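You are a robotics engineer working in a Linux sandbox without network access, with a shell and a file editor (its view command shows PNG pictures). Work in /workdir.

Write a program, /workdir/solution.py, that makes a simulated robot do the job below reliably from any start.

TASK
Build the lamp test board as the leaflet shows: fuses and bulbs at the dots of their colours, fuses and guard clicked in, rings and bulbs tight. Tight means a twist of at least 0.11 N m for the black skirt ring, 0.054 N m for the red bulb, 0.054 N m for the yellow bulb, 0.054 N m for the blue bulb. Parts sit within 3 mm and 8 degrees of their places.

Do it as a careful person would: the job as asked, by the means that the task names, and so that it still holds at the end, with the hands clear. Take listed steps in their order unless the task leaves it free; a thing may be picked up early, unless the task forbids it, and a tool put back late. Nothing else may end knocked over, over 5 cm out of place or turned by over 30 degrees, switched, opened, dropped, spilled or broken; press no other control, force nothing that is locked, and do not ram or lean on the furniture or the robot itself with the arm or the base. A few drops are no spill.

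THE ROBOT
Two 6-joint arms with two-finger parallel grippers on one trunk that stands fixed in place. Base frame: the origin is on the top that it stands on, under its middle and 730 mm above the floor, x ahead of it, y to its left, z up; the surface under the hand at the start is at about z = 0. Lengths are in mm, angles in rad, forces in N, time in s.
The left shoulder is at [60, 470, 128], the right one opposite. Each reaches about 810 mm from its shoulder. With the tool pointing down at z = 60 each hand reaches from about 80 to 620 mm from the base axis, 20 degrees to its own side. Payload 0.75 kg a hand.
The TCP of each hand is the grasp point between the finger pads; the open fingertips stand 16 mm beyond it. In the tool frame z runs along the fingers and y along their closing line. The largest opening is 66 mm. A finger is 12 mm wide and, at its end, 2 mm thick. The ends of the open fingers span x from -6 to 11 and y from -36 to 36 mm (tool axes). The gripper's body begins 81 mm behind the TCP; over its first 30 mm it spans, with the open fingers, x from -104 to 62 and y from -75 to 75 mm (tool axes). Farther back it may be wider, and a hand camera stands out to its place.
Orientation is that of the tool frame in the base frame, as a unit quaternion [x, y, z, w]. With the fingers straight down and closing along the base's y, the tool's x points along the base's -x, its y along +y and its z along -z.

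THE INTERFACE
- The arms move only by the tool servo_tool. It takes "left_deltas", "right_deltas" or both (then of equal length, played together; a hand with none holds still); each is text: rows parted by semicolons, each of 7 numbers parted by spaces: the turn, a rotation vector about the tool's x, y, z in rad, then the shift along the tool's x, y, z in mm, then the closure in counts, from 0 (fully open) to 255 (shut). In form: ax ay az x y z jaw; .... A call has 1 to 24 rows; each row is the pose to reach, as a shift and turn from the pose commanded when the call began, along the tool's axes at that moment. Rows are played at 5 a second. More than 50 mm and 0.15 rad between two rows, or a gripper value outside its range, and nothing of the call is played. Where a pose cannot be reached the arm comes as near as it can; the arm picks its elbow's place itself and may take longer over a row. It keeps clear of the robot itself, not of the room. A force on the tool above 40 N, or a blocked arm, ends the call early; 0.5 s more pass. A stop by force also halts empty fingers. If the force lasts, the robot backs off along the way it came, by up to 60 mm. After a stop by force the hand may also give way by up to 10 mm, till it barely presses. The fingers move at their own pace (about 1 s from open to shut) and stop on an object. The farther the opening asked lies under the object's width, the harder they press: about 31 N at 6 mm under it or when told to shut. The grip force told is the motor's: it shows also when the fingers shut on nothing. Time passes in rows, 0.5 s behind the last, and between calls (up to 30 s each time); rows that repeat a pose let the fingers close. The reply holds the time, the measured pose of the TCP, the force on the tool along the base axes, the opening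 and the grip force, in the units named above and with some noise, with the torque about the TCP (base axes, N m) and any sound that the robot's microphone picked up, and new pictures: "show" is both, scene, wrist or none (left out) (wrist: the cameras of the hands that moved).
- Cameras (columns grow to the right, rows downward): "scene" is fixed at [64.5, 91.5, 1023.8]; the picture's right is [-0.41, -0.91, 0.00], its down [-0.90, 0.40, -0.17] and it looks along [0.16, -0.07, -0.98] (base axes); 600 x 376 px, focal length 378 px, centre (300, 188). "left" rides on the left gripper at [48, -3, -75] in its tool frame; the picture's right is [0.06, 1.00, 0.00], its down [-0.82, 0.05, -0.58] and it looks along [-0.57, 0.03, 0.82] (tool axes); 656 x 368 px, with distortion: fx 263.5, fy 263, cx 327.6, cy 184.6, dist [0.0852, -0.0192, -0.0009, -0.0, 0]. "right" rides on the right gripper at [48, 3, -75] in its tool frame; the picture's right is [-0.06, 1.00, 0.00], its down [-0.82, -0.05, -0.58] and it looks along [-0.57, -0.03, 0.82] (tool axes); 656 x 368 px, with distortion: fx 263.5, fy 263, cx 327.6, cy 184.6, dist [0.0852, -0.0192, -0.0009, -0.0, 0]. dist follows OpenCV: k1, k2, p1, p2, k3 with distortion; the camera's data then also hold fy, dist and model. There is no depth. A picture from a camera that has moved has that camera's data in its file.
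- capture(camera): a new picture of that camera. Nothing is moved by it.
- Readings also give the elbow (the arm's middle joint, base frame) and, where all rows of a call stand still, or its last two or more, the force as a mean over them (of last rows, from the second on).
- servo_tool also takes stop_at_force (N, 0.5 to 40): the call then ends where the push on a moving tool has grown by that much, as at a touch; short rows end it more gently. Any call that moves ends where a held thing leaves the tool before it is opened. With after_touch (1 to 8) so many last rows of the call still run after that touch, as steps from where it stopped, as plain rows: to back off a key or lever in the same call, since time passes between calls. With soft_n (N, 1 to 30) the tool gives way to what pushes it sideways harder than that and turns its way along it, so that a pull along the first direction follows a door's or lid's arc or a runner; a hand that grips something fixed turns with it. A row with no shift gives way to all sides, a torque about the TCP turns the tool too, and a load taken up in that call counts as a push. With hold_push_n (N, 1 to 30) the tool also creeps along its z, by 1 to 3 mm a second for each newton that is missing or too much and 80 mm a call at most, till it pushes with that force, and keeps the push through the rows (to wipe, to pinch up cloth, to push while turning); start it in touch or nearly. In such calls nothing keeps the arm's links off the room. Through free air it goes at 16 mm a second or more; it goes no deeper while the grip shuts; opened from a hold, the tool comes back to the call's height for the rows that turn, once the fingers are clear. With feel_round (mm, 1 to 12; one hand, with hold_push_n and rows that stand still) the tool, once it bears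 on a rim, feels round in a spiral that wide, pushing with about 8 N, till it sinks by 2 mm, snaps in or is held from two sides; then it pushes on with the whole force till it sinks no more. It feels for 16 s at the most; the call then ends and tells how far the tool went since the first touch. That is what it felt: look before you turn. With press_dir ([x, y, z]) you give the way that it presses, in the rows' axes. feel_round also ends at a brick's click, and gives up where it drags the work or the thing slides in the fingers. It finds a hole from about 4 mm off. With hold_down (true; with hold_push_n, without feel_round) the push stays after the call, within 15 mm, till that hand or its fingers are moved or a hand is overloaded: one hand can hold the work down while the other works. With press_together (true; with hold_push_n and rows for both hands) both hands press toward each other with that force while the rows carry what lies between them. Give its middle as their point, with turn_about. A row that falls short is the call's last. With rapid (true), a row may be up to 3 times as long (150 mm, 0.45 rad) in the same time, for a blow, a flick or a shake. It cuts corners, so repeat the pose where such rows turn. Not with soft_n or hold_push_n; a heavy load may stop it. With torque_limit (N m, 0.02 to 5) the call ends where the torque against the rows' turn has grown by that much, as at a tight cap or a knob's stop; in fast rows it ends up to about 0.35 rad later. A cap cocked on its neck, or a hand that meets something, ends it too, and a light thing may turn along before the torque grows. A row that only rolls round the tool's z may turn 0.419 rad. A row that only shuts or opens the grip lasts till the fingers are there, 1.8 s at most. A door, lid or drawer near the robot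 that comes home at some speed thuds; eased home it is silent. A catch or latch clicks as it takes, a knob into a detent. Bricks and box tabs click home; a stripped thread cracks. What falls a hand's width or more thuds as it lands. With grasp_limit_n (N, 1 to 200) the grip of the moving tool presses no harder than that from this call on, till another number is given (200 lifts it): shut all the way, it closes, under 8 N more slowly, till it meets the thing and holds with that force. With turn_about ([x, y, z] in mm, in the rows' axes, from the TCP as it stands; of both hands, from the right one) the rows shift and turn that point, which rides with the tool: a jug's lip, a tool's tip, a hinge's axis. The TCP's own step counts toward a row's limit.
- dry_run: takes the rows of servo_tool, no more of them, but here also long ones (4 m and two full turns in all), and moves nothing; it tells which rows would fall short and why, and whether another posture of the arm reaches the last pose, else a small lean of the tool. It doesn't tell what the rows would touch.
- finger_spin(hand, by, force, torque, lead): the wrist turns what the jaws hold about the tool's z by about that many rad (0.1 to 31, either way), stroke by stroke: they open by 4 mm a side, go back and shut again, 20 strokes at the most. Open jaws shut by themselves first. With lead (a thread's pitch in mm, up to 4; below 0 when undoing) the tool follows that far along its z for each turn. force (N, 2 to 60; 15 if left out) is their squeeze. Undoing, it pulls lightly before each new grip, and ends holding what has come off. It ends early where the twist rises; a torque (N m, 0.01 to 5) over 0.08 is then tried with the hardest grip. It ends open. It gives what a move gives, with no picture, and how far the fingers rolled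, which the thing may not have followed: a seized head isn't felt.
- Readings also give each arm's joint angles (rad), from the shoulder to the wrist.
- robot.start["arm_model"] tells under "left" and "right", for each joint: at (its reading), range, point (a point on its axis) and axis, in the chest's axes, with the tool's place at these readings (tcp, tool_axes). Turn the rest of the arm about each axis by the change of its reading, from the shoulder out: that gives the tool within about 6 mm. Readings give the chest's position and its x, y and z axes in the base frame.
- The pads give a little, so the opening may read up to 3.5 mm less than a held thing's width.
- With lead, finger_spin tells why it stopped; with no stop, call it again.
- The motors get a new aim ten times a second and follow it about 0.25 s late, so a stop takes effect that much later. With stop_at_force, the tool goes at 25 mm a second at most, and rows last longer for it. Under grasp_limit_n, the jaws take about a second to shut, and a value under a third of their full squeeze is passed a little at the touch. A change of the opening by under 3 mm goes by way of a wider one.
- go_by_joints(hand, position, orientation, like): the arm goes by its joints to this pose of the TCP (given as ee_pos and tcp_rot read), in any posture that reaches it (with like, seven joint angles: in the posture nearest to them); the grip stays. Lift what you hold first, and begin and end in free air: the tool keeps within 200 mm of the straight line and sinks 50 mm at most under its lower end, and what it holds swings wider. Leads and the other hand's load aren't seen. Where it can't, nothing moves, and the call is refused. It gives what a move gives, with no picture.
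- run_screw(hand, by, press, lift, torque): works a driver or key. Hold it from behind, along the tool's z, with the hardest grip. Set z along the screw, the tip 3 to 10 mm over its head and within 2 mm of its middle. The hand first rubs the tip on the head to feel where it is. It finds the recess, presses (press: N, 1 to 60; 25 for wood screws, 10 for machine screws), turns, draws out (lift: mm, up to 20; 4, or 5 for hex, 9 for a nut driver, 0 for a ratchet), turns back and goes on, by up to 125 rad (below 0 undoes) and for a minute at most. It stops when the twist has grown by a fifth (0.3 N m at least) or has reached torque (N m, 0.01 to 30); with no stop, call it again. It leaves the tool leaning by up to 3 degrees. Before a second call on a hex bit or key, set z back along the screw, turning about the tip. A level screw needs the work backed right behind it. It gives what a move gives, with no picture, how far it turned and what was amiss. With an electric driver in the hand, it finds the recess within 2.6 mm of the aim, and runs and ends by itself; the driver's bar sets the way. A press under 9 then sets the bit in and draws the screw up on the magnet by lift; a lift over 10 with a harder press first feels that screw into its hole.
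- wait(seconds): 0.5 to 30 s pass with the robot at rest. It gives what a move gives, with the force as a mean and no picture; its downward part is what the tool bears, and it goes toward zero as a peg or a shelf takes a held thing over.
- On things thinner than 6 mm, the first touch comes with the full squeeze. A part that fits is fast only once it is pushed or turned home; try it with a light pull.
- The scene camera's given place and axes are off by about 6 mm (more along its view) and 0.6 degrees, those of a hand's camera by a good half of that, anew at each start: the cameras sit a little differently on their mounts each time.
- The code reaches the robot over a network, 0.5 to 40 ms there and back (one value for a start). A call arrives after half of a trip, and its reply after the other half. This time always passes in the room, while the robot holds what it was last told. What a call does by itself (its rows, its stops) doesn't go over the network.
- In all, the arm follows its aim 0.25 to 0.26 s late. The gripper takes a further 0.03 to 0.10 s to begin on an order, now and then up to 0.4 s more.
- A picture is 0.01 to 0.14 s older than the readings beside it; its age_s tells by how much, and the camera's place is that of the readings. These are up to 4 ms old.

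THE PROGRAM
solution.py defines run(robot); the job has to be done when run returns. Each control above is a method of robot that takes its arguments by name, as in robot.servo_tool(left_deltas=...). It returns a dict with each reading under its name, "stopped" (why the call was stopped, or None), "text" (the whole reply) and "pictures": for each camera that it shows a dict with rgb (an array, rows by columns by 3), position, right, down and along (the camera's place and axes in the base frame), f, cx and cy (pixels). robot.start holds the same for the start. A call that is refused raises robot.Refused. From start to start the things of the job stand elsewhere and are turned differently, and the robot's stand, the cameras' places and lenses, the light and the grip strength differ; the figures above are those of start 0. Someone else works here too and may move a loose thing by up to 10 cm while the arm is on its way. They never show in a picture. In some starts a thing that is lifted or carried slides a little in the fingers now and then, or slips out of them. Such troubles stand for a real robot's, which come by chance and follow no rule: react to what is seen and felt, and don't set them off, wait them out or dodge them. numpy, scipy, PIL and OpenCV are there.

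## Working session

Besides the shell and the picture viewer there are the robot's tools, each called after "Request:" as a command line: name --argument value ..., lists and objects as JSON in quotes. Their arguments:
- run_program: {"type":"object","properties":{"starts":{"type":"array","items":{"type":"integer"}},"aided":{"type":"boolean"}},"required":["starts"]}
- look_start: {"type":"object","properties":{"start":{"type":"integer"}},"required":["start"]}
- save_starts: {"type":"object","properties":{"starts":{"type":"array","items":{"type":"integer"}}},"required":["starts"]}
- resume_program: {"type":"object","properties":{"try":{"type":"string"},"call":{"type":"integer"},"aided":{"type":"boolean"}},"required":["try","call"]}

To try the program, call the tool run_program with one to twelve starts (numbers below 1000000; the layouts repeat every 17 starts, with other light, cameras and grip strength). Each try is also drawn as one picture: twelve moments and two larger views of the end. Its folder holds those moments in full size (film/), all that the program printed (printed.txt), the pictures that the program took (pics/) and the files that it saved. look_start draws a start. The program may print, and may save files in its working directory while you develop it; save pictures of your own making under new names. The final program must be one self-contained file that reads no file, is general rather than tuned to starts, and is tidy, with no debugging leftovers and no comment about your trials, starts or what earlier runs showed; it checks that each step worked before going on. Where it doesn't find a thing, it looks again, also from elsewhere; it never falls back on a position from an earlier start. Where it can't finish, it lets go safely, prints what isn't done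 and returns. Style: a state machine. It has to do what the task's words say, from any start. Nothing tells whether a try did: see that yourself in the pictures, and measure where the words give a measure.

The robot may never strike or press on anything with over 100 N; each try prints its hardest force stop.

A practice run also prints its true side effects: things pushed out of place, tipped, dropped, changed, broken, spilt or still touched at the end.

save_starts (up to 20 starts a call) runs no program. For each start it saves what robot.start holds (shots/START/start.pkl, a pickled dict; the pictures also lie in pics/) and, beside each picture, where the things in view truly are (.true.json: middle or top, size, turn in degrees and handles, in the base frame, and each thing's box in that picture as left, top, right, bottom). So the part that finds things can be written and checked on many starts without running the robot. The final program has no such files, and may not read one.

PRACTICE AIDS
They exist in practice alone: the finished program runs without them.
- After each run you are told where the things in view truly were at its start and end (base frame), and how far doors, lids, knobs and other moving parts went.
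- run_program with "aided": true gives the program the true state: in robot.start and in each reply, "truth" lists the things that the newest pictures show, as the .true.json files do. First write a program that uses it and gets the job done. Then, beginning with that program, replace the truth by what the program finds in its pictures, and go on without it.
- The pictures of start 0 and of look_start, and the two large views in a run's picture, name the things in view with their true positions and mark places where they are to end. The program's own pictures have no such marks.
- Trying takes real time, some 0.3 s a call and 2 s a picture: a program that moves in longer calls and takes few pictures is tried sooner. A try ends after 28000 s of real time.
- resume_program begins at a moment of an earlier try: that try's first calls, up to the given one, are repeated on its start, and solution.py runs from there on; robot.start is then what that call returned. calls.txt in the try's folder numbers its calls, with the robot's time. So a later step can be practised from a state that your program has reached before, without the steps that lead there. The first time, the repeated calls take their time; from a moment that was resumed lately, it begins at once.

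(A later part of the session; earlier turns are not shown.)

```bash
cd /workdir && cat src/g_parts.py
```

```text
from f_room import *

# ---------------------------------------------------------------- the parts

LEANING = np.array([6, 6, 6, 0.2, 0.2, 0.3])  # how far a part that does not lie flat may be from a guess
SEATED = np.array([1, 1, 4, 0.03, 0.03, 0.1])  # and one that is in its seat
PAINTS = {"red": unit([1, -0.8, -0.3]), "yellow": unit([0.4, 0.6, -1]), "blue": unit([-1, 0, 1])}
PALER, CREAM = unit([-0.5, 0, 1]), unit([0, 0.5, 1])  # against wood
NEAR_AND_FAR = ((8, 4, 2.5), (20, 8, 4, 2.5))  # pixels within which a fit seeks edges, round by round


def best_of(fits):
    return max(fits, key=lambda fit: fit.score)


def likely(fit, score):
    return fit.score > score and fit.share > 0.5


def lean_cost(pitch):
    return 4 * pitch ** 2 + 0.5 * abs(pitch)


def toppled(axis, degrees, height):
    return shift(0, 0, height) @ pose(turn(axis * np.radians(degrees)))


class Thread:
    """How a part is screwed on: mm a turn, turns, the twist that is tight, the squeeze for it and the seat's play in rad."""

    def __init__(self, pitch, turns, tight, squeeze, play):
        self.pitch, self.angle, self.squeeze, self.play = pitch, 2 * np.pi * turns, squeeze, play
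        self.limit = tight + 0.03

    def advance(self, turned):
        return self.pitch * np.clip(turned, 0, self.angle) / (2 * np.pi)


class Kind:
    """A sort of part: its shape, its looks, how it is gripped and where it belongs. Its z is up once it is fitted."""

    period = np.pi  # it looks the same when turned by this much about z; None if it is round
    rests = ((np.eye(4), 1),)  # how it may lie on the table, and at how many headings to try each
    spills = ()  # the same for the ways it may lie after a fall, from which it must be tipped back
    spread = np.array([5, 5, 1.2, 0.008, 0.008, 0.3])  # how far its pose may be from such a guess
    held_spread = np.array([2, 1, 2, 0.02, 0.06, 0.06])  # the same in the fingers, in the tool's axes
    swings = (-0.24, -0.12, 0.12, 0.24)  # turns by which a fit may be stuck beside the true heading
    floats = False  # whether it is found at any height, as on a rack
    pitches = (0, 0.15, -0.15, 0.3, -0.3, 0.45, -0.45)  # by which the fingers may lean when they hold it
    rack = 0.0  # how far a wooden rack, which looks like bare table, may reach round where it is found
    sunk = -np.inf  # up to which height its seat hides it
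    bore = 0.0  # within which radius it is seen from inside
    askew = ()  # how it may hang in its seat instead of sitting in it
    wiggle = 0.0  # by how much it is turned to and fro to make it drop in
    slack = 3.0  # by how much it may seem too high when it sits
    stances = None  # the ways it may point, if a look from above does not tell
    two_faced = False  # whether its ends look much alike
    doubt_on_head = 0.0  # by how much a fit on its head counts less, since its plain end matches the other one too
    thread = None
    clicks = False

    def lies(self, T):
        """Whether the part has toppled in this pose."""
        return bool(self.spills) and tilt(T) > 0.7

    def set_down(self, T, place):
        """The pose, turned like this one, in which the part touches the table with its middle over a place."""
        return shift(*(place - apply(T, self.middle))[:2], -apply(T, self.corners)[:, 2].min()) @ T

    def end_for_end(self, T):
        return T @ toppled(X, 180, 2 * self.waist[2])

    def symmetries(self):
        """The turns that leave the part as it is."""
        return [spin(angle) for angle in np.arange(0, 6.28, self.period or np.pi / 12)]

    def turned_like(self, T, other):
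        """The pose that looks like T and is turned most like the other."""
        on_side = self.two_faced and abs(T[2, 2]) < 0.5
        if on_side and T[:3, 2] @ other[:3, 2] < -0.3:
            T = self.end_for_end(T)
        angle = heading(T[:3, :3].T @ other[:3, 0])
        return T @ spin(angle - wrap(angle, self.period) if self.period and not on_side else angle)

    def grip(self, angle=0.0, pitch=0.0, along=0.0):
        """The part's pose in the tool's axes."""
        return shift(0.5 if self.thread else 2.0, 0, self.depth) @ inverse(pointing_down(self.handle + along * X, angle, pitch))

    def grips(self):
        """The ways to hold the part, each with a cost."""
        return [(lean_cost(pitch), self.grip(angle, pitch))
                for pitch in self.pitches for angle in np.arange(0, self.period or 0.1, np.pi / 12)]

    def end_grips(self):
        """Ways to draw the part out from where the fingers find no room at its middle."""
        return []

    def width_in(self, grip):
        return self.width

    def opening_for(self, grip):
        return min(self.width_in(grip) + 17, OPEN)

    def outlines(self, view, local, above):
        """Masks of the part's tell-tale patch in a picture, and of a band round it."""
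        inner, outer = np.zeros((2, view.rows, view.columns), np.uint8)
        corners = apply(local, np.maximum(self.patch, (-np.inf, -np.inf, above)))
        view.cover(inner, corners, 0)
        view.cover(outer, corners, 2 + int(1000 / length(corners.mean(0))))
        return inner > 0, outer > inner

    def fit(self, view, guess, spread=None, reaches=(8, 4, 2.5), hidden=None, axes=np.eye(3), above=-np.inf):
        """Fits the part near a pose; the fit's score tells from 0 to 1 how well the picture bears it out."""
        def edges_for(eye):
            edges = self.edges(eye)
            return edges[(edges.points[:, 2] > above) | (np.hypot(*edges.points[:, :2].T) < self.bore)]

        pivot = pose(axes, apply(guess, self.middle))
        local, back = inverse(view.camera) @ pivot, inverse(pivot) @ guess
        hidden, spread = view.hidden if hidden is None else hidden, self.spread if spread is None else spread
        fit = Fit(view, edges_for, lambda values: local @ step_pose(values) @ back, spread, reaches, hidden)
        fit.pose, fit.score = view.camera @ fit.local, 0.0
        if fit.support > 0.3 and abs(fit.values[2]) < 2.5 * spread[2] + 2:
            cue = self.cue_in(view)
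            inner, outer = (cue[mask & (hidden == 0)] for mask in self.outlines(view, fit.local, above))
            contrast = inner.sum() / max(len(inner), 1) - 0.5 * outer.sum() / max(len(outer), 1)
            fit.score = fit.support * float(np.clip(contrast / self.contrast, 0, 1)) * (1 - self.doubt_on_head * (tilt(fit.pose) > 2.5))
        return fit

    def fit_seated(self, view, guess):
        """Fits the part in its seat, where it may also hang askew."""
        fit = self.fit(view, guess, SEATED, (14, 4, 2.5), above=self.sunk)
        others = [self.fit(view, guess @ askew, SEATED, above=self.sunk) for askew in self.askew]
        return max([fit] + others, key=lambda other: other.support + 0.03 * (other is fit))

    def polish(self, view, fit, hidden, spread=None):
        """The best of the fits that begin turned, nearer and farther than this one."""
        for starts in ([(angle, 0) for angle in self.swings], [(0, share) for share in (-0.04, 0, 0.04)]):
            middle = apply(fit.pose, self.middle)
            sight = middle - view.camera[:3, 3]
            guesses = [shift(*middle + share * sight * self.floats) @ spin(angle) @ shift(*-middle) @ fit.pose for angle, share in starts]
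            fit = best_of([fit] + [self.fit(view, guess, spread, (5, 2.5), hidden) for guess in guesses])
        return fit

    def refit(self, view, guess, hidden, upset=False):
        """Fits the part from near by, where it was seen from afar. It may lean on something or, if upset, have toppled."""
        middle = apply(guess, self.middle)
        first = best_of(self.fit(view, guess, None, reaches, hidden) for reaches in NEAR_AND_FAR)
        best = best_of([self.polish(view, first, hidden)] + self.seek(view, hidden, middle, upset))
        if upset and self.two_faced:
            best = best_of([best, self.polish(view, self.fit(view, self.end_for_end(best.pose), hidden=hidden), hidden)])
        leant = tilt(guess) > 0.15 and not self.lies(guess)
        if best.score < 0.8 or leant:
            first = best_of(self.fit(view, T, LEANING, reaches, hidden) for T in (guess, best.pose) for reaches in NEAR_AND_FAR)
            leaning = self.polish(view, first, hidden, LEANING)
            if leaning.score > best.score + (-0.02 if leant else 0.1):
                return leaning
        return best

    def cue_in(self, view):
        if self.name not in view.cues:
            view.cues = {self.name: self.cue(view)}
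        return view.cues[self.name]

    def spots(self, view, rest, hidden):
        """Places, with a heading, where a picture shows a patch of the part's colour and size."""
        cell, height, eye = self.half[1] / 4, apply(rest, self.middle)[2], view.camera[:3, 3]
        steps = np.arange(-1.6, 1.6, cell / (eye[2] - height)) * (eye[2] - height)
        places = np.stack(np.meshgrid(eye[0] + steps, eye[1] + steps, [height], indexing="ij"), -1)[:, :, 0]
        pixels = view.project(places)
        shown = view.shows(pixels, hidden).astype(np.float32)
        cue = shown * view.sample(self.cue_in(view).astype(np.float32), pixels)
        steps = np.arange(-1, 1.001, 1 / (self.half[0] // cell + 6)) * (self.half[0] // cell + 6) * cell
        offsets = np.stack(np.meshgrid(steps, steps, [0], indexing="ij"), -1)[:, :, 0]
        headings, scores = np.arange(0, np.pi, np.pi / 24 if self.half[0] > self.half[1] else np.pi), []
        for angle in headings:
            along, across = np.abs(offsets @ level(angle)), offsets @ level(angle + np.pi / 2)
            radius = np.hypot(np.maximum(along - self.half[0] + self.half[1], 0), across) / self.half[1]
            inner, outer = ((mask / mask.sum()).astype(np.float32) for mask in (radius < 1, abs(radius - 2) < 0.35))
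            scores.append(cv2.filter2D(cue, -1, inner) / np.maximum(cv2.filter2D(shown, -1, inner), 0.8)
                          - cv2.filter2D(cue, -1, outer) / np.maximum(cv2.filter2D(shown, -1, outer), 0.1))
        score = np.max(scores, 0)
        peaks = np.argwhere((score > 0.3) & (score == cv2.dilate(score, np.ones((11, 11)))))
        found = []
        for i, j in sorted(peaks, key=lambda peak: -score[tuple(peak)]):
            if len(found) < 8 and all(length(places[i, j] - other) > self.half[0] for other, _ in found):
                found.append((places[i, j], headings[np.argmax([layer[i, j] for layer in scores])]))
        return found

    def fit_any_way(self, view, rest, place, angle, tries, hidden=None):
        """The best of the fits that begin at several headings."""
        span = self.period if self.period and abs(rest[2, 2]) > 0.99 else 2 * np.pi
        centred = shift(*-apply(rest, self.middle)) @ rest
        reach = np.clip(round(130 * self.half[1] / length(place - view.camera[:3, 3])), 6, 20)
        return best_of(self.fit(view, shift(*place) @ spin(angle + span * k / tries) @ centred, None, (reach, 4, 2.5), hidden)
                       for k in range(tries))

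    def first_fits(self, view, hidden, rests, near=None):
        return [self.fit_any_way(view, rest, place, angle, tries, hidden) for rest, tries in rests
                for place, angle in self.spots(view, rest, hidden) if near is None or length((place - near)[:2]) < 30]

    def seek(self, view, hidden, near=None, upset=False):
        """Fits of all that looks like this part in a picture, or near a place in it."""
        fits = self.first_fits(view, hidden, self.rests + self.spills * upset, near)
        return [fit for fit in (self.polish(view, fit, hidden) for fit in fits if likely(fit, 0.4)) if likely(fit, 0.5)]

    def seek_fallen(self, view, hidden, upset):
        """The same for a part that may also lie on the base or lean on something."""
        rests = [(raised(rest, height), tries) for rest, tries in self.rests + self.spills * upset for height in (0, BOARD_TOP + 1)]
        fits = sorted((fit for fit in self.first_fits(view, hidden, rests) if likely(fit, 0.3)), key=lambda fit: -fit.score)
        return [fit for fit in (self.refit(view, fit.pose, hidden, upset) for fit in fits[:4]) if likely(fit, 0.5)]


class Fuse(Kind):
    middle, half, contrast = 0 * Z, (7, 7), 0.65
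    corners = lathe((5.1, -19), (5.1, 19))[:, ::-1]
    patch = lathe((4.6, -9), (4.6, 9))[:, ::-1]
    rests = ((shift(0, 0, 11), 10),)
    spread = np.array([5, 5, 5, 0.012, 0.012, 0.3])
    held_spread = np.array([2, 1, 1.5, 0.02, 0.02, 0.06])
    handle, depth, width = 0 * Z, 12.0, 10.0
    seat_height, entry, clicks = 31.0, 5.0, True
    end_play = 1.0
    rack, floats = 65.0, True

    def __init__(self, colour):
        self.colour, self.name = colour, f"{colour} fuse"

    def symmetries(self):
        return [pose(turn(X * roll)) @ flip for roll in (0, 0.12, -0.12) for flip in super().symmetries()]

    def grips(self):
        return [(lean_cost(pitch), self.grip(0, pitch)) for pitch in self.pitches]

    def end_grips(self):
        by_one_end = [(0.8 + lean_cost(pitch), self.grip(0, pitch, 18.5)) for pitch in self.pitches[:3]]
        return by_one_end + [(0.4 + lean_cost(pitch) + abs(aside) / 10, shift(aside, 0, 0) @ self.grip(np.pi / 2, pitch))
                             for pitch in self.pitches[:5] for aside in (0, -2, 4)]

    def width_in(self, grip):
        return 38.0 if abs(grip[1, 0]) > 0.7 else self.width

    def cue(self, view):
        return view.painted(self.colour)

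    def edges(self, eye):
        paint = PAINTS[self.colour]
        edges = [flanks(eye, -8.5 * X, 8.5 * X, 4.85, paint, 1.2)]
        for end in (-1, 1):
            band, cap = (circle(end * x * X, radius, count=24, axes=(Y, Z)) for x, radius in ((9.3, 4.85), (18.85, 4.9)))
            band = band[facing(band, eye, 0.2)]
            edges += [Edges(band.points, band.along, -end * X, paint), cap[facing(cap, eye, 0.2) | (eye[0] * end > 25)],
                      flanks(eye, end * 10 * X, end * 18 * X, 4.97, ANY, 1.5, 0.35)]
        return joined(edges)


class Guard(Kind):
    name = "clear guard"
    middle, half, contrast = 11 * Z, (77, 14), 0.5
    corners = patch = np.vstack([box(x, 13, 0, 21.5) for x in (77, 46, 15)])
    handle, depth, width = 14 * Z, 8.0, 26.0
    seat_height, entry, clicks = 18.5, 15.0, True
    end_play = 3.0

    def grips(self):
        return [(lean_cost(pitch) + abs(along) / 40, self.grip(0, pitch, along))
                for pitch in self.pitches for along in (0, 20, -20, 40, -40)]

    def cue(self, view):
        warmth = (view.tone[..., 1] ** 2 - view.tone[..., 2] ** 2) / (view.value + 10)
        wooden = (view.wooden() & (view.hidden == 0)).astype(np.float32)
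        usual = cv2.blur(warmth * wooden, (161, 161)) / (cv2.blur(wooden, (161, 161)) + 1e-3)
        return (cv2.blur(warmth, (3, 3)) < 0.75 * usual) & (view.saturation > 0.17) & (np.abs(view.hue - 20) < 20)

    def edges(self, eye):
        return box_rim(eye, (-77, -13, 0), (77, 13, 20.7), unit([-0.2, -0.6, 1]), 2.0, 0.4)


class Foot(Kind):
    name = "cream foot"
    middle, half, contrast = 10 * Z, (22, 22), 0.65
    corners = patch = np.vstack([box(29, 20, 0, 7.5), lathe((17.8, 23.8))])
    rests = ((np.eye(4), 8),)
    spills = ((toppled(X, 180, 23.8), 8), (toppled(X, 98, 20.9), 12), (toppled(Y, 124.5, 28.1), 12))
    handle, waist, depth, width = 17 * Z, 4 * Z, 10.0, 35.5
    seat_height, entry = 19.0, 7.0

    def cue(self, view):
        return (view.saturation < 0.38) & (view.value > 80) & ((np.abs(view.hue - 50) < 26) | view.glare)

    def edges(self, eye):
        plate = joined([box_rim(eye, (-28.87, -19.83, 0), (28.87, 19.83, 7.5), CREAM)]
                       + [circle((x, 0, 7.5 * (eye[2] > 0)), 2.6, -BRIGHT, 14) for x in (-23.45, 23.45) if abs(eye[2] - 4) > 30])
        outer, inner = circle(Z * 23.5, 17.2, ANY, 48, 0.6), circle(Z * 23.3, 15.7, -BRIGHT, 48)
        if eye[2] > 45:
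            collar = joined([outer, inner[facing(inner, eye)]])
        else:
            collar = joined([outer[facing(outer, eye)], flanks(eye, 9 * Z, 23 * Z, 17.6, CREAM)])
            at_plate = collar.points + (eye - collar.points) * (collar.points[:, 2:] - 4) / np.maximum((collar.points - eye)[:, 2:], 1)
            collar = collar[np.any(np.abs(at_plate[:, :2]) > (31, 22), axis=1)]
        return joined([beside(plate, eye, 19, 0, 24), collar[np.abs(collar.points[:, 0]) > 6.5]])


class Shell(Kind):
    name = "brass shell"
    middle, half, contrast = 16 * Z, (14, 14), 0.6
    patch = lathe((14.2, 0), (14.2, 25))
    corners = np.vstack([patch, box(3, 17.7, 10, 15)])
    rests = ((np.eye(4), 6),)
    spills, two_faced = ((toppled(X, 180, 25), 6), (toppled(Y, 90, 14.5), 16)), True
    doubt_on_head = 0.07
    handle, waist, depth, width = 21 * Z, 12.5 * Z, 12.0, 28.5
    seat_height, entry, sunk = 27.0, 16.0, 17.0
    bore, wiggle, slack = 13.2, 0.08, 2.4
    askew = tuple(shift(0, 0, 13.7) @ pose(turn(X * angle)) @ shift(0, 0, -12) for angle in (0.12, -0.12))

    def grips(self):
        """Best between the lugs, with one of them in sight."""
        return [(cost + 2 * (abs(grip[1, 1]) - 0.55) ** 2 + (abs(grip[1, 1]) > 0.8), grip) for cost, grip in super().grips()]

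    def polish(self, view, fit, hidden, spread=None):
        """Turns the fit so that the lugs lie where the picture is more golden than beside them, or rolls it on its side."""
        if abs(fit.pose[2, 2]) < 0.5:
            return best_of(self.fit(view, fit.pose @ spin(angle), spread, (5, 2.5), hidden) for angle in np.linspace(-0.75, 0.75, 9))
        band = joined([circle(15 * Z, radius, count=120) for radius in (15.5, 16.2, 16.9)])
        points = beside(band, inverse(fit.local)[:3, 3], 14.8, 0, 25).points
        pixels = view.image_of(apply(fit.local, points))
        colours = view.sample(view.rgb, pixels).astype(float)
        gold = colours @ (-0.5, 1, -0.5) / (colours[:, 0] + 20)
        angles = np.radians(np.arange(-90, 90, 3))
        apart = np.abs(wrap(np.arctan2(-points[:, 0], points[:, 1]) - angles[:, None], np.pi))
        on, off = (mask & view.shows(pixels, hidden) for mask in (apart < 0.15, np.abs(apart - 0.35) < 0.12))
        rise = on @ gold / np.maximum(on.sum(1), 1) - off @ gold / np.maximum(off.sum(1), 1)
        angle = angles[np.argmax(rise * np.sqrt(np.minimum(on.sum(1), off.sum(1)).clip(0, 20)))]
        return self.fit(view, fit.pose @ spin(angle), spread, (4, 2.5), hidden)

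    def cue(self, view):
        golden = (np.abs(view.hue - 47) < 17) & ((view.saturation > 0.35) | view.glare)
        return golden | ((np.abs(view.hue - 30) < 14) & (view.saturation > 0.73))

    def edges(self, eye):
        foot, lip = circle(Z * 0.8, 14.3, ANY, 40, 0.6), circle(Z * 24.6, 14.0, ANY, 40, 0.6)
        lugs = joined([box_rim(eye, (-2.9, low, 10), (2.9, high, 15), ANY, 1.0, 1.0)
                       for low, high in ((14, 17.7), (-17.7, -14))])
        mouth = [lip[facing(lip, eye, 0.1)]]
        if eye[2] > 45:
            floor = circle(Z * 2.3, 13.15, ANY, 48)
            at_rim = floor.points + (eye - floor.points) * 22.6 / (eye[2] - 2.3)
            mouth = [circle(Z * 24.9, radius, ANY, 48, 0.8) for radius in (13.25, 13.55)] + [floor[np.hypot(*at_rim[:, :2].T) < 12.2]]
        return joined(mouth + [flanks(eye, 2 * Z, 24 * Z, 14.2, weight=0.6), foot[facing(foot, eye, 0.1) | (eye[2] < -20)],
                               beside(lugs, eye, 14.8, 0, 25)])


class Ring(Kind):
    name, period = "black ring", None
    middle, half, contrast = 16 * Z, (20, 20), 0.5
    corners = patch = lathe((22, 0), (21.2, 27))
    spills, two_faced = ((toppled(X, 180, 27.5), 1), (toppled(Y, 93, 22), 16)), True
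    handle, waist, depth, width = 19 * Z, 14 * Z, 9.0, 42.5
    seat_height, entry = 33.0, 10.0
    thread = Thread(pitch=2.0, turns=2.0, tight=0.11, squeeze=18.0, play=0.0)

    def cue(self, view):
        return (view.saturation * view.value < 32) & (view.value < 135)

    def edges(self, eye):
        height, radius, bore, other_end = (27.2, 20.9, 16.8, (2.5 * Z, 21.9)) if eye[2] > 14 else (0.3, 21.7, 19.2, (26 * Z, 21.1))
        far, near = (circle(height * Z, radius, change, 64) for change in (-unit([1, 0.2, -0.3]), ANY))
        face, foot = [far[~facing(far, eye)], circle(height * Z, bore, ANY, 48)], circle(*other_end, -BRIGHT, 48)
        return joined([near[facing(near, eye)], flanks(eye, 2 * Z, 26 * Z, 21.3, -BRIGHT, weight=0.6), foot[facing(foot, eye, 0.1)]]
                      + (face if abs(eye[2] - 14) > 25 else []))


class Bulb(Kind):
    period = None
    middle, half, contrast = 50.5 * Z, (20, 20), 0.75
    patch = lathe(*((22.3 * np.cos(angle), 50.5 + 22.3 * np.sin(angle)) for angle in np.linspace(-1.3, 1.3, 7)))
    corners = np.vstack([patch, lathe((8, 0), (13.3, 6))])
    rests = ((shift(0, 0, 3), 1), (toppled(Y, 78, 12), 12))
    spread = np.array([5, 5, 4, 0.02, 0.02, 0.3])
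    handle, depth, width = middle, 8.0, 44.0
    pitches = Kind.pitches + (0.6, -0.6, 0.75, -0.75)
    seat_height, entry, sunk = 35.5, 11.0, 27.0
    rack, floats = 75.0, True
    stances = np.array([turn(level(2.4 * k) * (k ** 0.5 / 60 + k / 3500)) for k in range(4000)])  # from upright to lying
    thread = Thread(pitch=3.6, turns=1.5, tight=0.054, squeeze=12.0, play=0.16)

    def __init__(self, colour):
        self.colour, self.name = colour, f"{colour} bulb"

    def cue(self, view):
        return view.painted(self.colour)

    def edges(self, eye):
        paint = PAINTS[self.colour]
        ball, hem = ball_rim(eye, self.middle, 22.15, paint, 64), circle(Z * 30, 13.7, count=48)
        hem = hem[facing(hem, eye, 0.15)]
        neck = joined([Edges(hem.points, hem.along, Z, paint), flanks(eye, 23 * Z, 29 * Z, 13.2, PALER, 1.0),
                       flanks(eye, 7 * Z, 21 * Z, 12.6, ANY, 2.0, 0.4)])
        sight = unit(eye - neck.points)
        clear = np.linalg.norm(np.cross(self.middle - neck.points, sight), axis=1) > 23.2
        return joined([ball[ball.points[:, 2] > 41], neck[clear | (eye[2] < 30)]])

    def turned_like(self, T, other):
        """A bulb that has stayed in its place keeps its axis, unless it lies with its neck in plain view."""
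        step = apply(T, self.middle) - apply(other, self.middle)
        if length(step) > 12 or tilt(T) > 0.8 and tilt(inverse(T) @ other) < 0.4:
            return super().turned_like(T, other)
        return shift(*step) @ other

    def votes(self, view, middle):
        """For each stance, how well a picture shows the paint's hem and the flanks of the white collar below it."""
        eye, axes = view.camera[:3, 3] - middle, self.stances[:, None, :, 2]
        aside = unit(np.cross(axes, eye))

        def vote(points, inward, change):
            inner, outer = (view.project(middle + points + side * inward) for side in (1.1, -1.1))
            step = np.maximum((view.sample(view.tone, inner) - view.sample(view.tone, outer)) @ change, 0)
            clear = np.clip(np.linalg.norm(np.cross(points, unit(eye - points)), axis=2) - 22.7, 0, 1) * view.shows(outer)
            return (clear * (step / (step + 1.5) - 0.3)).mean(1) / np.maximum(clear.mean(1), 0.7)

        arc, heights = np.linspace(-1.2, 1.2, 13)[:, None], np.linspace(-31, -21.5, 7)[:, None]
        outward = np.cos(arc) * np.cross(aside, axes) + np.sin(arc) * aside
        return (2 * vote(13.7 * outward - 20.5 * axes, unit(axes - outward), PAINTS[self.colour])
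                + sum(vote(side * 13.1 * aside + heights * axes, -side * aside, PALER) for side in (-1, 1)))

    def standing(self, middle, votes, axis):
        """The pose with the most votes near this axis that keeps the neck above the table. Nearly upright counts as upright."""
        axes = self.stances[:, :, 2]
        buried = middle[2] - self.middle[2] * axes[:, 2] < -12
        stance = self.stances[np.argmax(votes - 0.5 * np.linalg.norm(axes - axis, axis=1) - 10 * buried)]
        return pose(stance if tilt(stance) > 0.07 else np.eye(3), middle) @ shift(*-self.middle)
```

```bash
cd /workdir && cat src/h_station.py; cat dev/t11.py; cat tmp/st.py; cat tmp/pl.py
```

```text
from g_parts import *

# ---------------------------------------------------------------- moving about and looking

PARK = (300, 470, 260)
# For the left hand: x, y, z, yaw and pitch in degrees. The right hand mirrors them.
SURVEY = ((380, 380, 230, 0, -20), (380, 150, 230, 0, -20), (230, 130, 230, 0, -20), (100, 200, 230, -70, -15),
          (200, 330, 230, -20, -20))
SECOND_SURVEY = ((440, 300, 220, 50, 10), (420, 120, 200, -60, 10), (300, 60, 200, 30, -10), (170, 90, 220, -110, -10),
                 (90, 180, 200, -165, 0), (380, 470, 220, -70, 0))
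SAFE_HEIGHT = 125.0  # of the tool, above every part of the kit


def count_near(place, others):
    return sum(length((place - other)[:2]) < 18 for other in others)


def evidence_for(kind, fit, views, masks):
    """How well all pictures that show its place bear out a fit. Places far from the kit count less."""
    middle = apply(fit.pose, kind.middle)
    checks = [kind.fit(view, fit.pose, hidden=mask) for view, mask in zip(views, masks)
              if unit(view.camera[:3, 3] - middle)[2] > 0.55 and view.shows(view.project(middle), mask)]
    scores = [check.score for check in checks if check.share > 0.6]
    remote = np.clip(max(middle[0] - 560, -middle[0] - 20, abs(middle[1]) - 450) / 1000, 0, 0.1)
    return (sum(scores) + fit.score + 0.5) / (len(scores) + 2) - remote


class Part:
    """One part of the kit. Its pose is None while its place is not known."""

    def __init__(self, kind):
        self.kind, self.pose, self.seat = kind, None, None
        self.doubtful = False  # it was seen only faintly, so something taller may stand in its place
        self.upset = False  # it may have toppled
        self.wedged = False  # the fingers met something else on their way to it
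        self.sized_up_at = np.inf  # where it was when it was last seen from the side

    @property
    def middle(self):
        return apply(self.pose, self.kind.middle)


class Station:
    """The two arms and what is known of the table."""

    def __init__(self, robot, parts):
        self.robot, self.parts = robot, parts
        self.arms = [Arm(robot, name) for name in ("left", "right")]
        self.room = Room()
        self.board = self.first_place = None  # the base's pose, and its corners when the table was surveyed
        self.views, self.sightings, self.finger_fits = [], [], {}
        self.gains = {arm.name: 1.0 for arm in self.arms}
        self.finds = []  # each kind and pose in which a part was found

    def bodies(self, without=None):
        """The corners of the base and of each part whose place is known."""
        if self.board is None:
            return []
        return [apply(self.board, box(*BOARD_HALF, 0, BOARD_TOP))] + self.part_bodies(without)

    def part_bodies(self, without=None):
        return [apply(part.pose, part.kind.corners) for part in self.parts if part.pose is not None and part is not without]

    def free_round(self, places, without=None, caution=1.0):
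        """How far places on the table are from the parts, and from the racks on which they may have been found."""
        free = Solids(self.part_bodies(without)).clearances(places)
        for kind, T in self.finds:
            if kind.rack:
                free = np.minimum(free, np.linalg.norm(places - T[:3, 3], axis=1) - caution * kind.rack)
        return free

    def lies_on_board(self, part):
        return part.pose is not None and bool(np.all(np.abs(apply(inverse(self.board), part.middle)[:2]) < BOARD_HALF))

    def move_board(self, seen):
        board = shift(*seen[:2, 3], 0) @ spin(heading(seen[:3, 0]))
        for part in self.parts:
            if part.seat is not None:
                part.pose = board @ inverse(self.board) @ part.pose
        self.board = board

    def clearance(self, arm, q, solids, points=None):
        points = apply(arm.chain.tool(q + arm.offsets), hand_points(arm.width) if points is None else points)
        return min(solids.clearances(points).min(), self.room.clearance(points), arm_clearance(arm, q))

    def park(self, arm):
        goal = pointing_down(np.multiply(PARK, [1, arm.side, 1]), 0.0)
        if length(goal[:3, 3] - arm.tool[:3, 3]) > 60:
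            q = arm.solve(goal)
            q[5] = np.clip(arm.q[5], -1.6, 1.6)
            self.travel(arm, arm.chain.tool(q + arm.offsets), alone=False)

    def make_way_for(self, arm):
        self.park(next(other for other in self.arms if other is not arm))

    def travel(self, arm, goal, load=None, alone=True):
        """Takes the tool to a pose by the lowest way that is clear. The load's corners are in the tool's axes."""
        if alone:
            self.make_way_for(arm)
        arm.fix_aim()
        solids, here = Solids(self.bodies()), arm.tool
        points = hand_points(max(arm.width, arm.jaw))
        points = points if load is None else np.vstack([points, load])
        ends = [arm.q, arm.solve(goal)]
        enough = min([20.0] + [self.clearance(arm, q, solids, points) - 2 for q in ends])
        middle = (here[:3, 3] + goal[:3, 3]) / 2
        best = (-np.inf, ends)
        for rise, detour in itertools.product((None, 0, 20, 45, 80, 140), (0, 0.5, 1)):
            stops = list(ends)
            if rise is not None:
                height = max(here[2, 3], goal[2, 3]) + rise
                stops[1:1] = [arm.solve(shift(0, 0, height - T[2, 3]) @ T) for T in (here, goal)]
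            if detour:
                half = len(stops) // 2
                q = arm.between(stops[half - 1], stops[half], 0.5)
                aside = ([260, 200 * arm.side, 0] - middle) * [detour, detour, 0]
                stops.insert(half, np.r_[arm.chain.solve(shift(*aside) @ arm.chain.tool(q))[:5], q[5]])
            stops = stops[:1] + [b for a, b in zip(stops, stops[1:]) if length(b - a) > 0.004]
            way = [q for a, b in zip(stops, stops[1:]) for q in arm.straight(a, b)] or ends[1:]
            least = min(self.clearance(arm, q, solids, points) for q in way)
            if least > best[0] + 2:
                best = (least, way)
            if least >= enough:
                break
        #D if best[0] < 8: log('tight way', best[0], enough, goal[:3, 3])
        arm.follow(best[1])

    def look(self, arm):
        reply = arm.play([arm.aim], show="wrist")
        view = View(reply["pictures"][arm.name], arm.q, self.gains[arm.name])
        if arm.width > OPEN - 1 and self.board is None:
            fit = fit_fingers(view, arm.told_mount, OPEN)
            if arm.name not in self.finger_fits or fit.support > self.finger_fits[arm.name].support:
                self.finger_fits[arm.name] = fit
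                arm.mount = arm.told_mount @ step_pose(fit.values)
        view.camera = arm.camera_at(view.q)
        hide_fingers(view, arm.mount, arm.width)
        #D event('view', arm=arm.name, q=arm.q, truth=SPY.truth, width=arm.width, camera=view.camera, mount=arm.mount, tool=arm.tool, board=self.board)
        return view

    def viewpoint(self, arm, target, distance, roll, pitch=0.0, slant=0.25, lowest=SAFE_HEIGHT):
        """A tool pose from which the camera sees the target at this slant to the fingers, leaning if it must."""
        outward = heading(target - arm.chain.shoulder)
        solids = Solids(self.bodies())
        for lean in np.radians([0, 8, -8, 16, -16, 24, 32, -24, 40]):
            T = pose(turn(-level(outward + np.pi / 2) * lean)) @ pointing_down(0 * Z, outward + roll, pitch)
            T[:3, 3] = target - T[:3, :3] @ (arm.mount[:3, 3] + distance * unit([-slant, 0, 1]))
            T[2, 3] = max(T[2, 3], lowest + 70 * abs(np.sin(lean)))
            q = arm.solve(T, 0.04)
            if q is not None and self.clearance(arm, q, solids, hand_points(OPEN)) > 15:
                return T
        return None

    def look_from(self, arm, goal):
        """A picture from this pose, or from as near to it as the arm gets."""
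        try:
            self.travel(arm, goal)
        except Trouble:
            arm.retreat(30)
        return self.look(arm)

    def side_views(self, arm, part):
        """Pictures of a part from low down, from those sides where no other part is in the way."""
        solids, target = Solids(self.part_bodies(part)), part.middle * [1, 1, 0.6]
        arm.jaw = OPEN
        for roll in (0.0, 1.8, -1.8, 0.9, -0.9, 2.6, -2.6):
            goal = self.viewpoint(arm, target, 220, roll, 0.1, 1.1, 85)
            if goal is not None and solids.clearances(np.linspace(target, (goal @ arm.mount)[:3, 3], 25)[3:]).min() > 8:
                yield self.look_from(arm, goal)

    def survey_from(self, arm, goal):
        view = self.look_from(arm, goal)
        self.views.append((arm, view))
        fit = find_board(view)
        if fit is not None:
            self.sightings.append(Sighting(arm, view, fit))

    def rounds(self, spots, arms=None):
        """Each arm with each of these poses to look from."""
        return [(arm, pointing_down((x, y * arm.side, z), np.radians(yaw * arm.side), np.radians(pitch)))
                for arm in arms or self.arms for x, y, z, yaw, pitch in spots]

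    def calibrate(self):
        self.board = calibrate(self.arms, self.sightings, [self.finger_fits[arm.name] for arm in self.arms])
        self.first_place = self.bodies()[0]
        for arm in self.arms:
            views = [view for other, view in self.views if other is arm]
            for view in views:
                view.camera = arm.camera_at(view.q)
            self.gains[arm.name] = colour_gains(views, self.board)
            for view in views:
                view.balance(self.gains[arm.name])

    def chart(self):
        #D if not self.views: return
        known = [self.first_place] + [apply(T, kind.corners) for kind, T in self.finds]
        self.room.chart([view for _, view in self.views], lambda view: view.hidden_with(known))

    def hidden_from_search(self, view, clips):
        """What a search for loose parts passes over: the solid parts that are known, the base's dots and maybe its clips."""
        marks = [dot(i) + lathe((radius, 0)) for i in range(3) for dot, radius in ((lamp_dot, 6), (fuse_dot, 3))]
        marks += [box(*BLOCK_HALF, BOARD_TOP, 33) + FUSE_Y * Y] * clips
        guard = next(part for part in self.parts if isinstance(part.kind, Guard))
        return view.hidden_with(self.part_bodies(guard) + [apply(self.board, mark) for mark in marks])

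    def candidates(self, kind, views, lost=None, doubted=()):
        """Evidence, middle and pose of all that looks like this kind of part, or like this lost one."""
        masks = [self.hidden_from_search(view, kind.clicks and lost is None) for view in views]
        fits = [fit for view, mask in zip(views, masks)
                for fit in (kind.seek(view, mask) if lost is None else kind.seek_fallen(view, mask, lost.upset))]
        places, found = list(doubted) * 3, []
        for fit in sorted(fits, key=lambda fit: -fit.score):
            middle = apply(fit.pose, kind.middle)
            if len(found) < 20 and count_near(middle, places) < 1 + 2 * kind.floats:
                places.append(middle)
                found.append((evidence_for(kind, fit, views, masks), middle, fit.pose))
        return found

    def locate(self, part, evidence, T):
        #D log('stock', part.kind.name, evidence, truth_error(part.kind, T), np.degrees(tilt(T)))
        part.pose, part.doubtful = T, evidence < 0.68
        self.finds.append((part.kind, T))

    def take_stock(self, kind):
        """Gives the parts of a kind the places on which the survey's pictures agree best."""
        missing, places = [part for part in self.parts if part.kind is kind and part.pose is None], []
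        for evidence, middle, T in sorted(self.candidates(kind, [view for _, view in self.views]), key=lambda entry: -entry[0]):
            if missing and evidence > 0.55 and not count_near(middle, places):
                self.locate(missing.pop(), evidence, T)
                places.append(middle)

    def see_board(self, view, near, held=()):
        """The base's pose as a picture shows it round the point near, or None if it is not where it was."""
        hidden = view.hidden_with(self.part_bodies() + list(held))
        for spread, reaches in (([1.5, 1.5, 0.6, 0.003, 0.003, 0.01], (8, 4, 2.5)), ([6, 6, 0.6, 0.003, 0.003, 0.08], (24, 10, 4, 2.5))):
            fit = fit_board(view, self.board, spread, reaches, hidden, near)
            #D log('  board', fit.support, fit.count, fit.values[:3], fit.values[3:] * 1000, np.sqrt(np.diag(fit.covariance))[:3])
            if fit.support > 0.75 and fit.count >= 30:
                seen = view.camera @ fit.local
                self.move_board(seen)
                return seen
        return None

    def study_board(self):
        """Looks at the base from many sides with each hand, which tells how the arms truly stand."""
        self.calibrate()
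        for arm in self.arms[::-1]:
            middle = apply(self.board, (0, -15, BOARD_TOP))
            nearer = self.board[:3, 0] * np.sign(self.board[:3, 0] @ (arm.chain.shoulder - middle))
            for roll, along, distance, pitch in ((0.0, -30, 190, 0.2), (1.0, 70, 230, -0.25), (2.4, 0, 190, 0.0),
                                                 (1.6, -40, 180, 0.15), (0.0, 50, 260, -0.3), (-1.2, 80, 180, 0.1),
                                                 (-2.3, 20, 240, -0.2), (-1.6, -20, 180, -0.1)):
                goal = self.viewpoint(arm, middle + along * nearer, distance, roll * arm.side, pitch)
                if goal is not None:
                    self.survey_from(arm, goal)
        self.calibrate()
_on_state=on_state
def prepare(job):
    rng=np.random.default_rng(int(abs(job.station.robot.start['pictures']['scene']['position'][0])*1e4)); carry0=job.carry; seen=set()
    def carry():
        arm=job.arm
        if id(job.part) in seen: return carry0()
        seen.add(id(job.part))
        if rng.random()>globals().get('DROP_P',{}).get(type(job.kind).__name__,0.4): return carry0()
        f,r=arm.follow,arm.rows
        def follow(path):
            k=int(np.clip(rng.choice([2,2,3,3,4,5,7,10]),2,max(len(path),2))); path=list(path)+[path[-1]]*2
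            def rows(aims):
                out=r(aims).split(';'); c=int(np.clip(round((OPEN-arm.width-5)/0.26),0,255))
                return ';'.join(out[:-2]+[o.rsplit(' ',1)[0]+f' {c}' for o in out[-2:]])
            arm.rows=rows
            try: f(path[:k])
            finally: del arm.rows
            log('DROP',job.kind.name,'row',k,'of',len(path)-2,'low',apply(arm.tool,job.load)[:,2].min(),arm.tool[:3,3])
        arm.follow=follow
        try: carry0()
        finally: del arm.follow
        arm.play([arm.aim]); arm.lose_aim(); raise Trouble('provoked')
    Job.carry=lambda s:carry(); Job.carry.__name__='carry'
def on_state(job,state):
    _on_state(job,state)
    done=sum(s.done for s in job.seats)
    if done!=getattr(on_state,'done',-1): on_state.done,on_state.t=done,SPY.clock
    if on_state.t==0 and 'SAVED' in globals(): on_state.t=SPY.clock
    if state.__name__=='choose' and getattr(on_state,'last','')=='search':
        k=job.kind.name.split(); log('AFTER SEARCH',None if job.part.pose is None else lp(job.part.pose),[(t['centre'],t['tilt']) for t in SPY.truth or [] if t['name'].split()[-1]==k[-1] and t['name'].split()[0]==k[0]])
    on_state.last=state.__name__
    if SPY.clock>2600 or SPY.clock-on_state.t>420: raise SystemExit
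# offline helpers: state(run,name) -> job (needs a dev build)
import sys,glob,os,zlib,time; os.makedirs('/workdir/tmp/w',exist_ok=True)
sys.path[:0]=['/workdir','/workdir/tmp']; from load import *
os.chdir('/workdir/tmp/w'); import solution as s; os.chdir('/workdir')
s.log=lambda *a:None; s.Arm.can_take=lambda self,p:np.ones(len(p),bool)
def state(run,name):
    job=s.loads(zlib.decompress(open(f'runs/{run}/state_{name}.pkz','rb').read())); job.station.room.places=s.Room().places; s.upgrade(job); return job
# offline planner test: teleports parts through the whole job from each run's first 'choose' state
import sys,glob,os,zlib,time,re; os.makedirs('tmp/w',exist_ok=True); R=[os.path.abspath(r) for a in sys.argv[1:] for r in sorted(glob.glob(f'runs/{a}'))]
sys.path[:0]=['/workdir','/workdir/tmp']; from load import events,alltruth,same; os.chdir('tmp/w'); import solution as s, numpy as np
s.log=lambda *a:None; s.Arm.can_take=lambda self,p:np.ones(len(p),bool)
for r in R:
    f=min(glob.glob(r+'/state_*_choose.pkz'),key=lambda f:int(f.split('_')[-2])); old=s.loads(zlib.decompress(open(f,'rb').read())); job=old; S=job.station; S.room.places=s.Room().places
    T=alltruth(events(r),60); out=''; t0=time.time()
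    for p in S.parts:
        for k,v in vars(s.Part(p.kind)).items(): vars(p).setdefault(k,v)
        if p.pose is None: out+=f' MISSING {p.kind.name}'
    while True:
        n=job.choose().__name__
        if n=='size_up': job.part.sized_up_at=job.part.middle; continue
        if n!='approach': out+=' '+n; break
        P=job.plan; out+=f" {job.kind.name.split()[-1][:2]}:{P.arm.name[0]}{P.cost:.1f}"+(f"p{np.arccos(-P.grip[2,2]):.2f}" if P.grip[2,2]>-.99 else '')+('' if P.final else f'@{P.target[0,3]:.0f},{P.target[1,3]:.0f}')
        job.part.pose=P.target
        if P.final:
            job.part.seat=job.seat; job.seat.done=True
            if job.kind.thread: out+=f'/{max(s.Sweep(S,a,job.part).span for a in S.arms):.0f}'
    print(r[-7:],f'{time.time()-t0:.0f}s',out)
```

```bash
cd /workdir && cat dev/common.py dev/t10.py; cat dev/hooks.py; cat build.py; ls runs/028_start103 | head -60; cat tmp/top.py | head -60
```

```text
def truth_of(kind,T):
    best=None
    for e in EVENTS[::-1]:
        for t in e.get('truth') or []:
            if t['name'].split()[-1]==kind.name.split()[-1] and t['name'].split()[0]==kind.name.split()[0]:
                c=apply(T,(kind.corners.max(0)+kind.corners.min(0))/2); d=c-t['centre']
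                if length(d)<25: return t,d
    return None,None
def truth_error(kind,T):
    t,d=truth_of(kind,T)
    if t is None: return f'(none at {T[:3,3].round()})'
    return f"({d[0]:.0f},{d[1]:.0f},{d[2]:.0f};{wrap(np.degrees(heading(T[:3,0]))-t['yaw'],180) if kind.period else 0:.0f})"
def truth_on_board():
    T=SPY.truth or []; b=[t for t in T if 'base' in t['name']]
    if b: truth_on_board.b=b[0]
    if not hasattr(truth_on_board,'b'): return ''
    b=truth_on_board.b; B=inverse(shift(*b['centre'][:2],0)@spin(np.radians(b['yaw']))); s=f"base {b['centre'][:2]} {b['yaw']}"
    for t in T:
        p=apply(B,t['centre'])
        if t is not b and abs(p[0])<160 and abs(p[1])<75: s+=f" | {t['name'].split()[-1]} {p[0]:.0f},{p[1]:.0f} z{t['foot_top_z'][0]:.0f}-{t['foot_top_z'][1]:.0f} y{t['yaw']-b['yaw']:.0f} t{t['tilt']}"
    return s
def lp(T): return np.r_[T[:3,3],np.degrees(turn_vector(T[:3,:3]))].round(1)
def truth_on_board(seat=None):
    T=SPY.truth or []; b=[t for t in T if 'base' in t['name']]
    if b: truth_on_board.b=b[0]
    if not hasattr(truth_on_board,'b'): return ''
    b=truth_on_board.b; B=inverse(shift(*b['centre'][:2],0)@spin(np.radians(b['yaw']))); s=f"  base {b['centre'][0]:.0f},{b['centre'][1]:.0f} {b['yaw']:.0f}"
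    for t in T:
        p=apply(B,t['centre'])
        if t is not b and abs(p[0])<160 and abs(p[1])<75 and (seat is None or length(p[:2]-seat.pose[:2,3])<24): s+=f" | {t['name'].split()[-1]} {p[0]:.0f},{p[1]:.0f} z{t['foot_top_z'][0]:.0f}-{t['foot_top_z'][1]:.0f} y{t['yaw']-b['yaw']:.0f} t{t['tilt']}"
    return s
def state(a,tag,goal,*more): log(' ',tag,a.tool[:3,3]-goal[:3,3],'w',a.width,a.grip,'F',a.force,'tw',a.twist,'lead',((a.aim-a.q-a.chain.sag(a.q))*1000).round(),*more)
def felt(a):
    r=SPY.last
    if a.name+'_torque' not in r: return ''
    return (-a.chain.jacobian(a.q).T@np.r_[r[a.name+'_ft_force'],1000*np.array(r[a.name+'_torque'])]/STIFFNESS*1000).round()
def on_state(job,state):
    n=state.__name__; log('--',n)
    if n in ('choose','reach_round','recover','search','tamp','check','finish'):
        S=job.station; keep=S.views,S.finger_fits,S.robot; S.views,S.finger_fits,S.robot=[],{},None; places=S.room.places; S.room.places=None
        for a in S.arms: a.robot=None
        import zlib; open(f'state_{SPY.n}_{n}.pkz','wb').write(zlib.compress(dumps(job)))
        S.views,S.finger_fits,S.robot=keep; S.room.places=places
        for a in S.arms: a.robot=S.robot
import io
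def dumps(o):
    class P(pickle.Pickler):
        def persistent_id(s,x): return x.__name__ if isinstance(x,type) and globals().get(x.__name__) is x and x.__module__==Job.__module__ else None
    f=io.BytesIO(); P(f).dump(o); return f.getvalue()
def loads(b):
    class U(pickle.Unpickler):
        def persistent_load(s,n): return globals()[n]
    return U(io.BytesIO(b)).load()
def resumed(robot):
    import zlib,base64; job=loads(zlib.decompress(base64.b64decode(SAVED))); S=job.station; S.robot=robot; S.room.places=Room().places; SPY.n=SAVED_N
    for a in S.arms: a.robot=robot
    upgrade(job)
    event('start',start=None,truth=robot.truth); return job
def main(robot):
    if 'SAVED' in globals(): job=resumed(robot); return job.run(getattr(job,SAVED_STATE))
    event('start',start={k:v for k,v in robot.start.items() if k!='pictures'},truth=robot.truth)
    job=Job(robot); prepare(job); job.run()
def prepare(job): pass
def run(robot): guarded(main,robot)
def upgrade(job):
    for p in job.station.parts:
        for k,v in vars(Part(p.kind)).items(): vars(p).setdefault(k,v)
    if job.plan: vars(job.plan).setdefault('outcome',None)
_on_state=on_state
def on_state(job,state):
    _on_state(job,state)
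    done=sum(s.done for s in job.seats)
    if done!=getattr(on_state,'done',-1): on_state.done,on_state.t=done,SPY.clock
    if on_state.t==0 and 'SAVED' in globals(): on_state.t=SPY.clock
    if SPY.clock>1900 or SPY.clock-on_state.t>420: raise SystemExit
import pickle, time, traceback
EVENTS = []
_logf = open('log.txt', 'w')
np.set_printoptions(precision=2, suppress=True, linewidth=200)
class Spy:
    def __init__(s, robot):
        s._r = robot; s.start = robot.start; s.Refused = robot.Refused; s.n = 0; s.pics = 0; s.clock = 0; s.truth = robot.start.get('truth')
        global SPY; SPY = s
    def __getattr__(s, name):
        def call(**kw):
            s.n += 1
            try: r = getattr(s._r, name)(**kw)
            except s.Refused as e:
                log('REFUSED', name, str(e)[:300]); raise
            s.pics += len(r.get('pictures', {})); s.clock = r.get('clock', s.clock); s.last = r
            if r.get('truth'): s.truth = r['truth']
            extra = [l for l in r['text'].split('\n') if not l.startswith(('clock', 'left_', 'right_', 'chest', 'left joints', 'right joints', 'taken'))]
            if any(extra) and name != 'dry_run': log('  >', name, ' | '.join(extra)[:500])
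            return r
        return call
def log(*a):
    _logf.write(f'[{SPY.n} p{SPY.pics} {SPY.clock:.0f}s] ' + ' '.join(f'{x:.2f}' if isinstance(x, (float, np.floating)) else str(x) for x in a) + '\n'); _logf.flush()
def event(kind, **d): EVENTS.append(dict(kind=kind, n=SPY.n, pic=SPY.pics, **d))
def guarded(f, robot):
    t0 = time.time(); c0 = time.process_time(); spy = Spy(robot)
    try: f(spy)
    except SystemExit: print("cut off")
    except Exception: log(traceback.format_exc()); print(traceback.format_exc()[-500:])
    log('real', time.time() - t0, 'cpu', time.process_time() - c0, 'MB', __import__('resource').getrusage(0).ru_maxrss // 1024)
    pickle.dump(EVENTS, open('events.pkl', 'wb'))
import sys,glob,re
parts=[re.sub(r'^from [a-z]_\w+ import \*\n+','',open(f).read()) for f in sorted(glob.glob('src/[a-z]_*.py'))]
s='\n\n'.join(p.rstrip('\n')+'\n' for p in parts)
saved=[a for a in sys.argv[1:] if a.endswith('.pkz')]; sys.argv=[a for a in sys.argv if a not in saved]
if len(sys.argv)>1:
    s=re.sub(r'(?m)^(\s*)#D ',r'\1',s)
    s+='\n\n'+open('dev/hooks.py').read()+'\n'+'\n'.join(open(f'dev/{a}.py').read() for a in sys.argv[1:])
    for f in saved:
        import base64; n,name=re.search(r'state_(\d+)_(\w+)',f).groups(); s+=f'\nSAVED_N={n}; SAVED_STATE={name!r}\nSAVED={base64.b64encode(open(f,"rb").read())!r}\n'
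else:
    s=re.sub(r'(?m)^\s*#D .*\n','',s)
open('solution.py','w').write(s); compile(s,'solution.py','exec'); print(len(s.split('\n')),'lines')
calls.txt
events.pkl
film
film.png
log.txt
pics
printed.txt
solution.py
state_102_check.pkz
state_103_choose.pkz
state_121_choose.pkz
state_152_check.pkz
state_153_choose.pkz
state_182_check.pkz
state_183_choose.pkz
state_205_check.pkz
state_206_choose.pkz
state_226_check.pkz
state_227_choose.pkz
state_238_recover.pkz
state_240_search.pkz
state_245_choose.pkz
state_249_choose.pkz
state_257_recover.pkz
state_259_choose.pkz
state_267_recover.pkz
state_269_choose.pkz
state_273_search.pkz
state_328_choose.pkz
state_328_search.pkz
state_335_choose.pkz
state_339_choose.pkz
state_347_recover.pkz
state_349_choose.pkz
state_357_recover.pkz
state_359_choose.pkz
state_367_recover.pkz
state_369_choose.pkz
state_377_recover.pkz
state_379_choose.pkz
state_379_finish.pkz
state_57_choose.pkz
state_80_check.pkz
state_81_choose.pkz
# collects views of toppled parts -> tmp/top.pkl : (run,pic,name,centre,yaw,tilt,dist)
from load import *
out=[]
for run in sorted(sum((glob.glob('runs/'+g) for g in sys.argv[1:]),[])):
    E=events(run)
    if not any(e['kind']=='calibrated' for e in E): continue
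    def tops(e): return [t for t in e.get('truth') or [] if t['name'].split()[-1] in('foot','shell','ring','guard') and t['tilt']>35]
    for v in views(run,lambda e:bool(tops(e))):
        for t in tops(v.e):
            c=np.array(t['centre']); ps=c+np.array([[0,0,0],[12,0,0],[-12,0,0],[0,12,0],[0,-12,0]])
            if v.shows(v.project(ps),v.hidden).all() and unit(v.camera[:3,3]-c)[2]>.55: out.append((run,v.e['pic'],t['name'],c,t['yaw'],t['tilt'],length(c-v.camera[:3,3])))
pickle.dump(out,open('tmp/top.pkl','wb'))
import collections; C=collections.defaultdict(list)
for r,p,n,c,y,t,d in out: C[r[5:],n,tuple((c/8).round()*8),t].append(f'{p}:{d:.0f}')
for k,v in C.items(): print(k[0],k[1],np.array(k[2]),k[3],' '.join(v))
```

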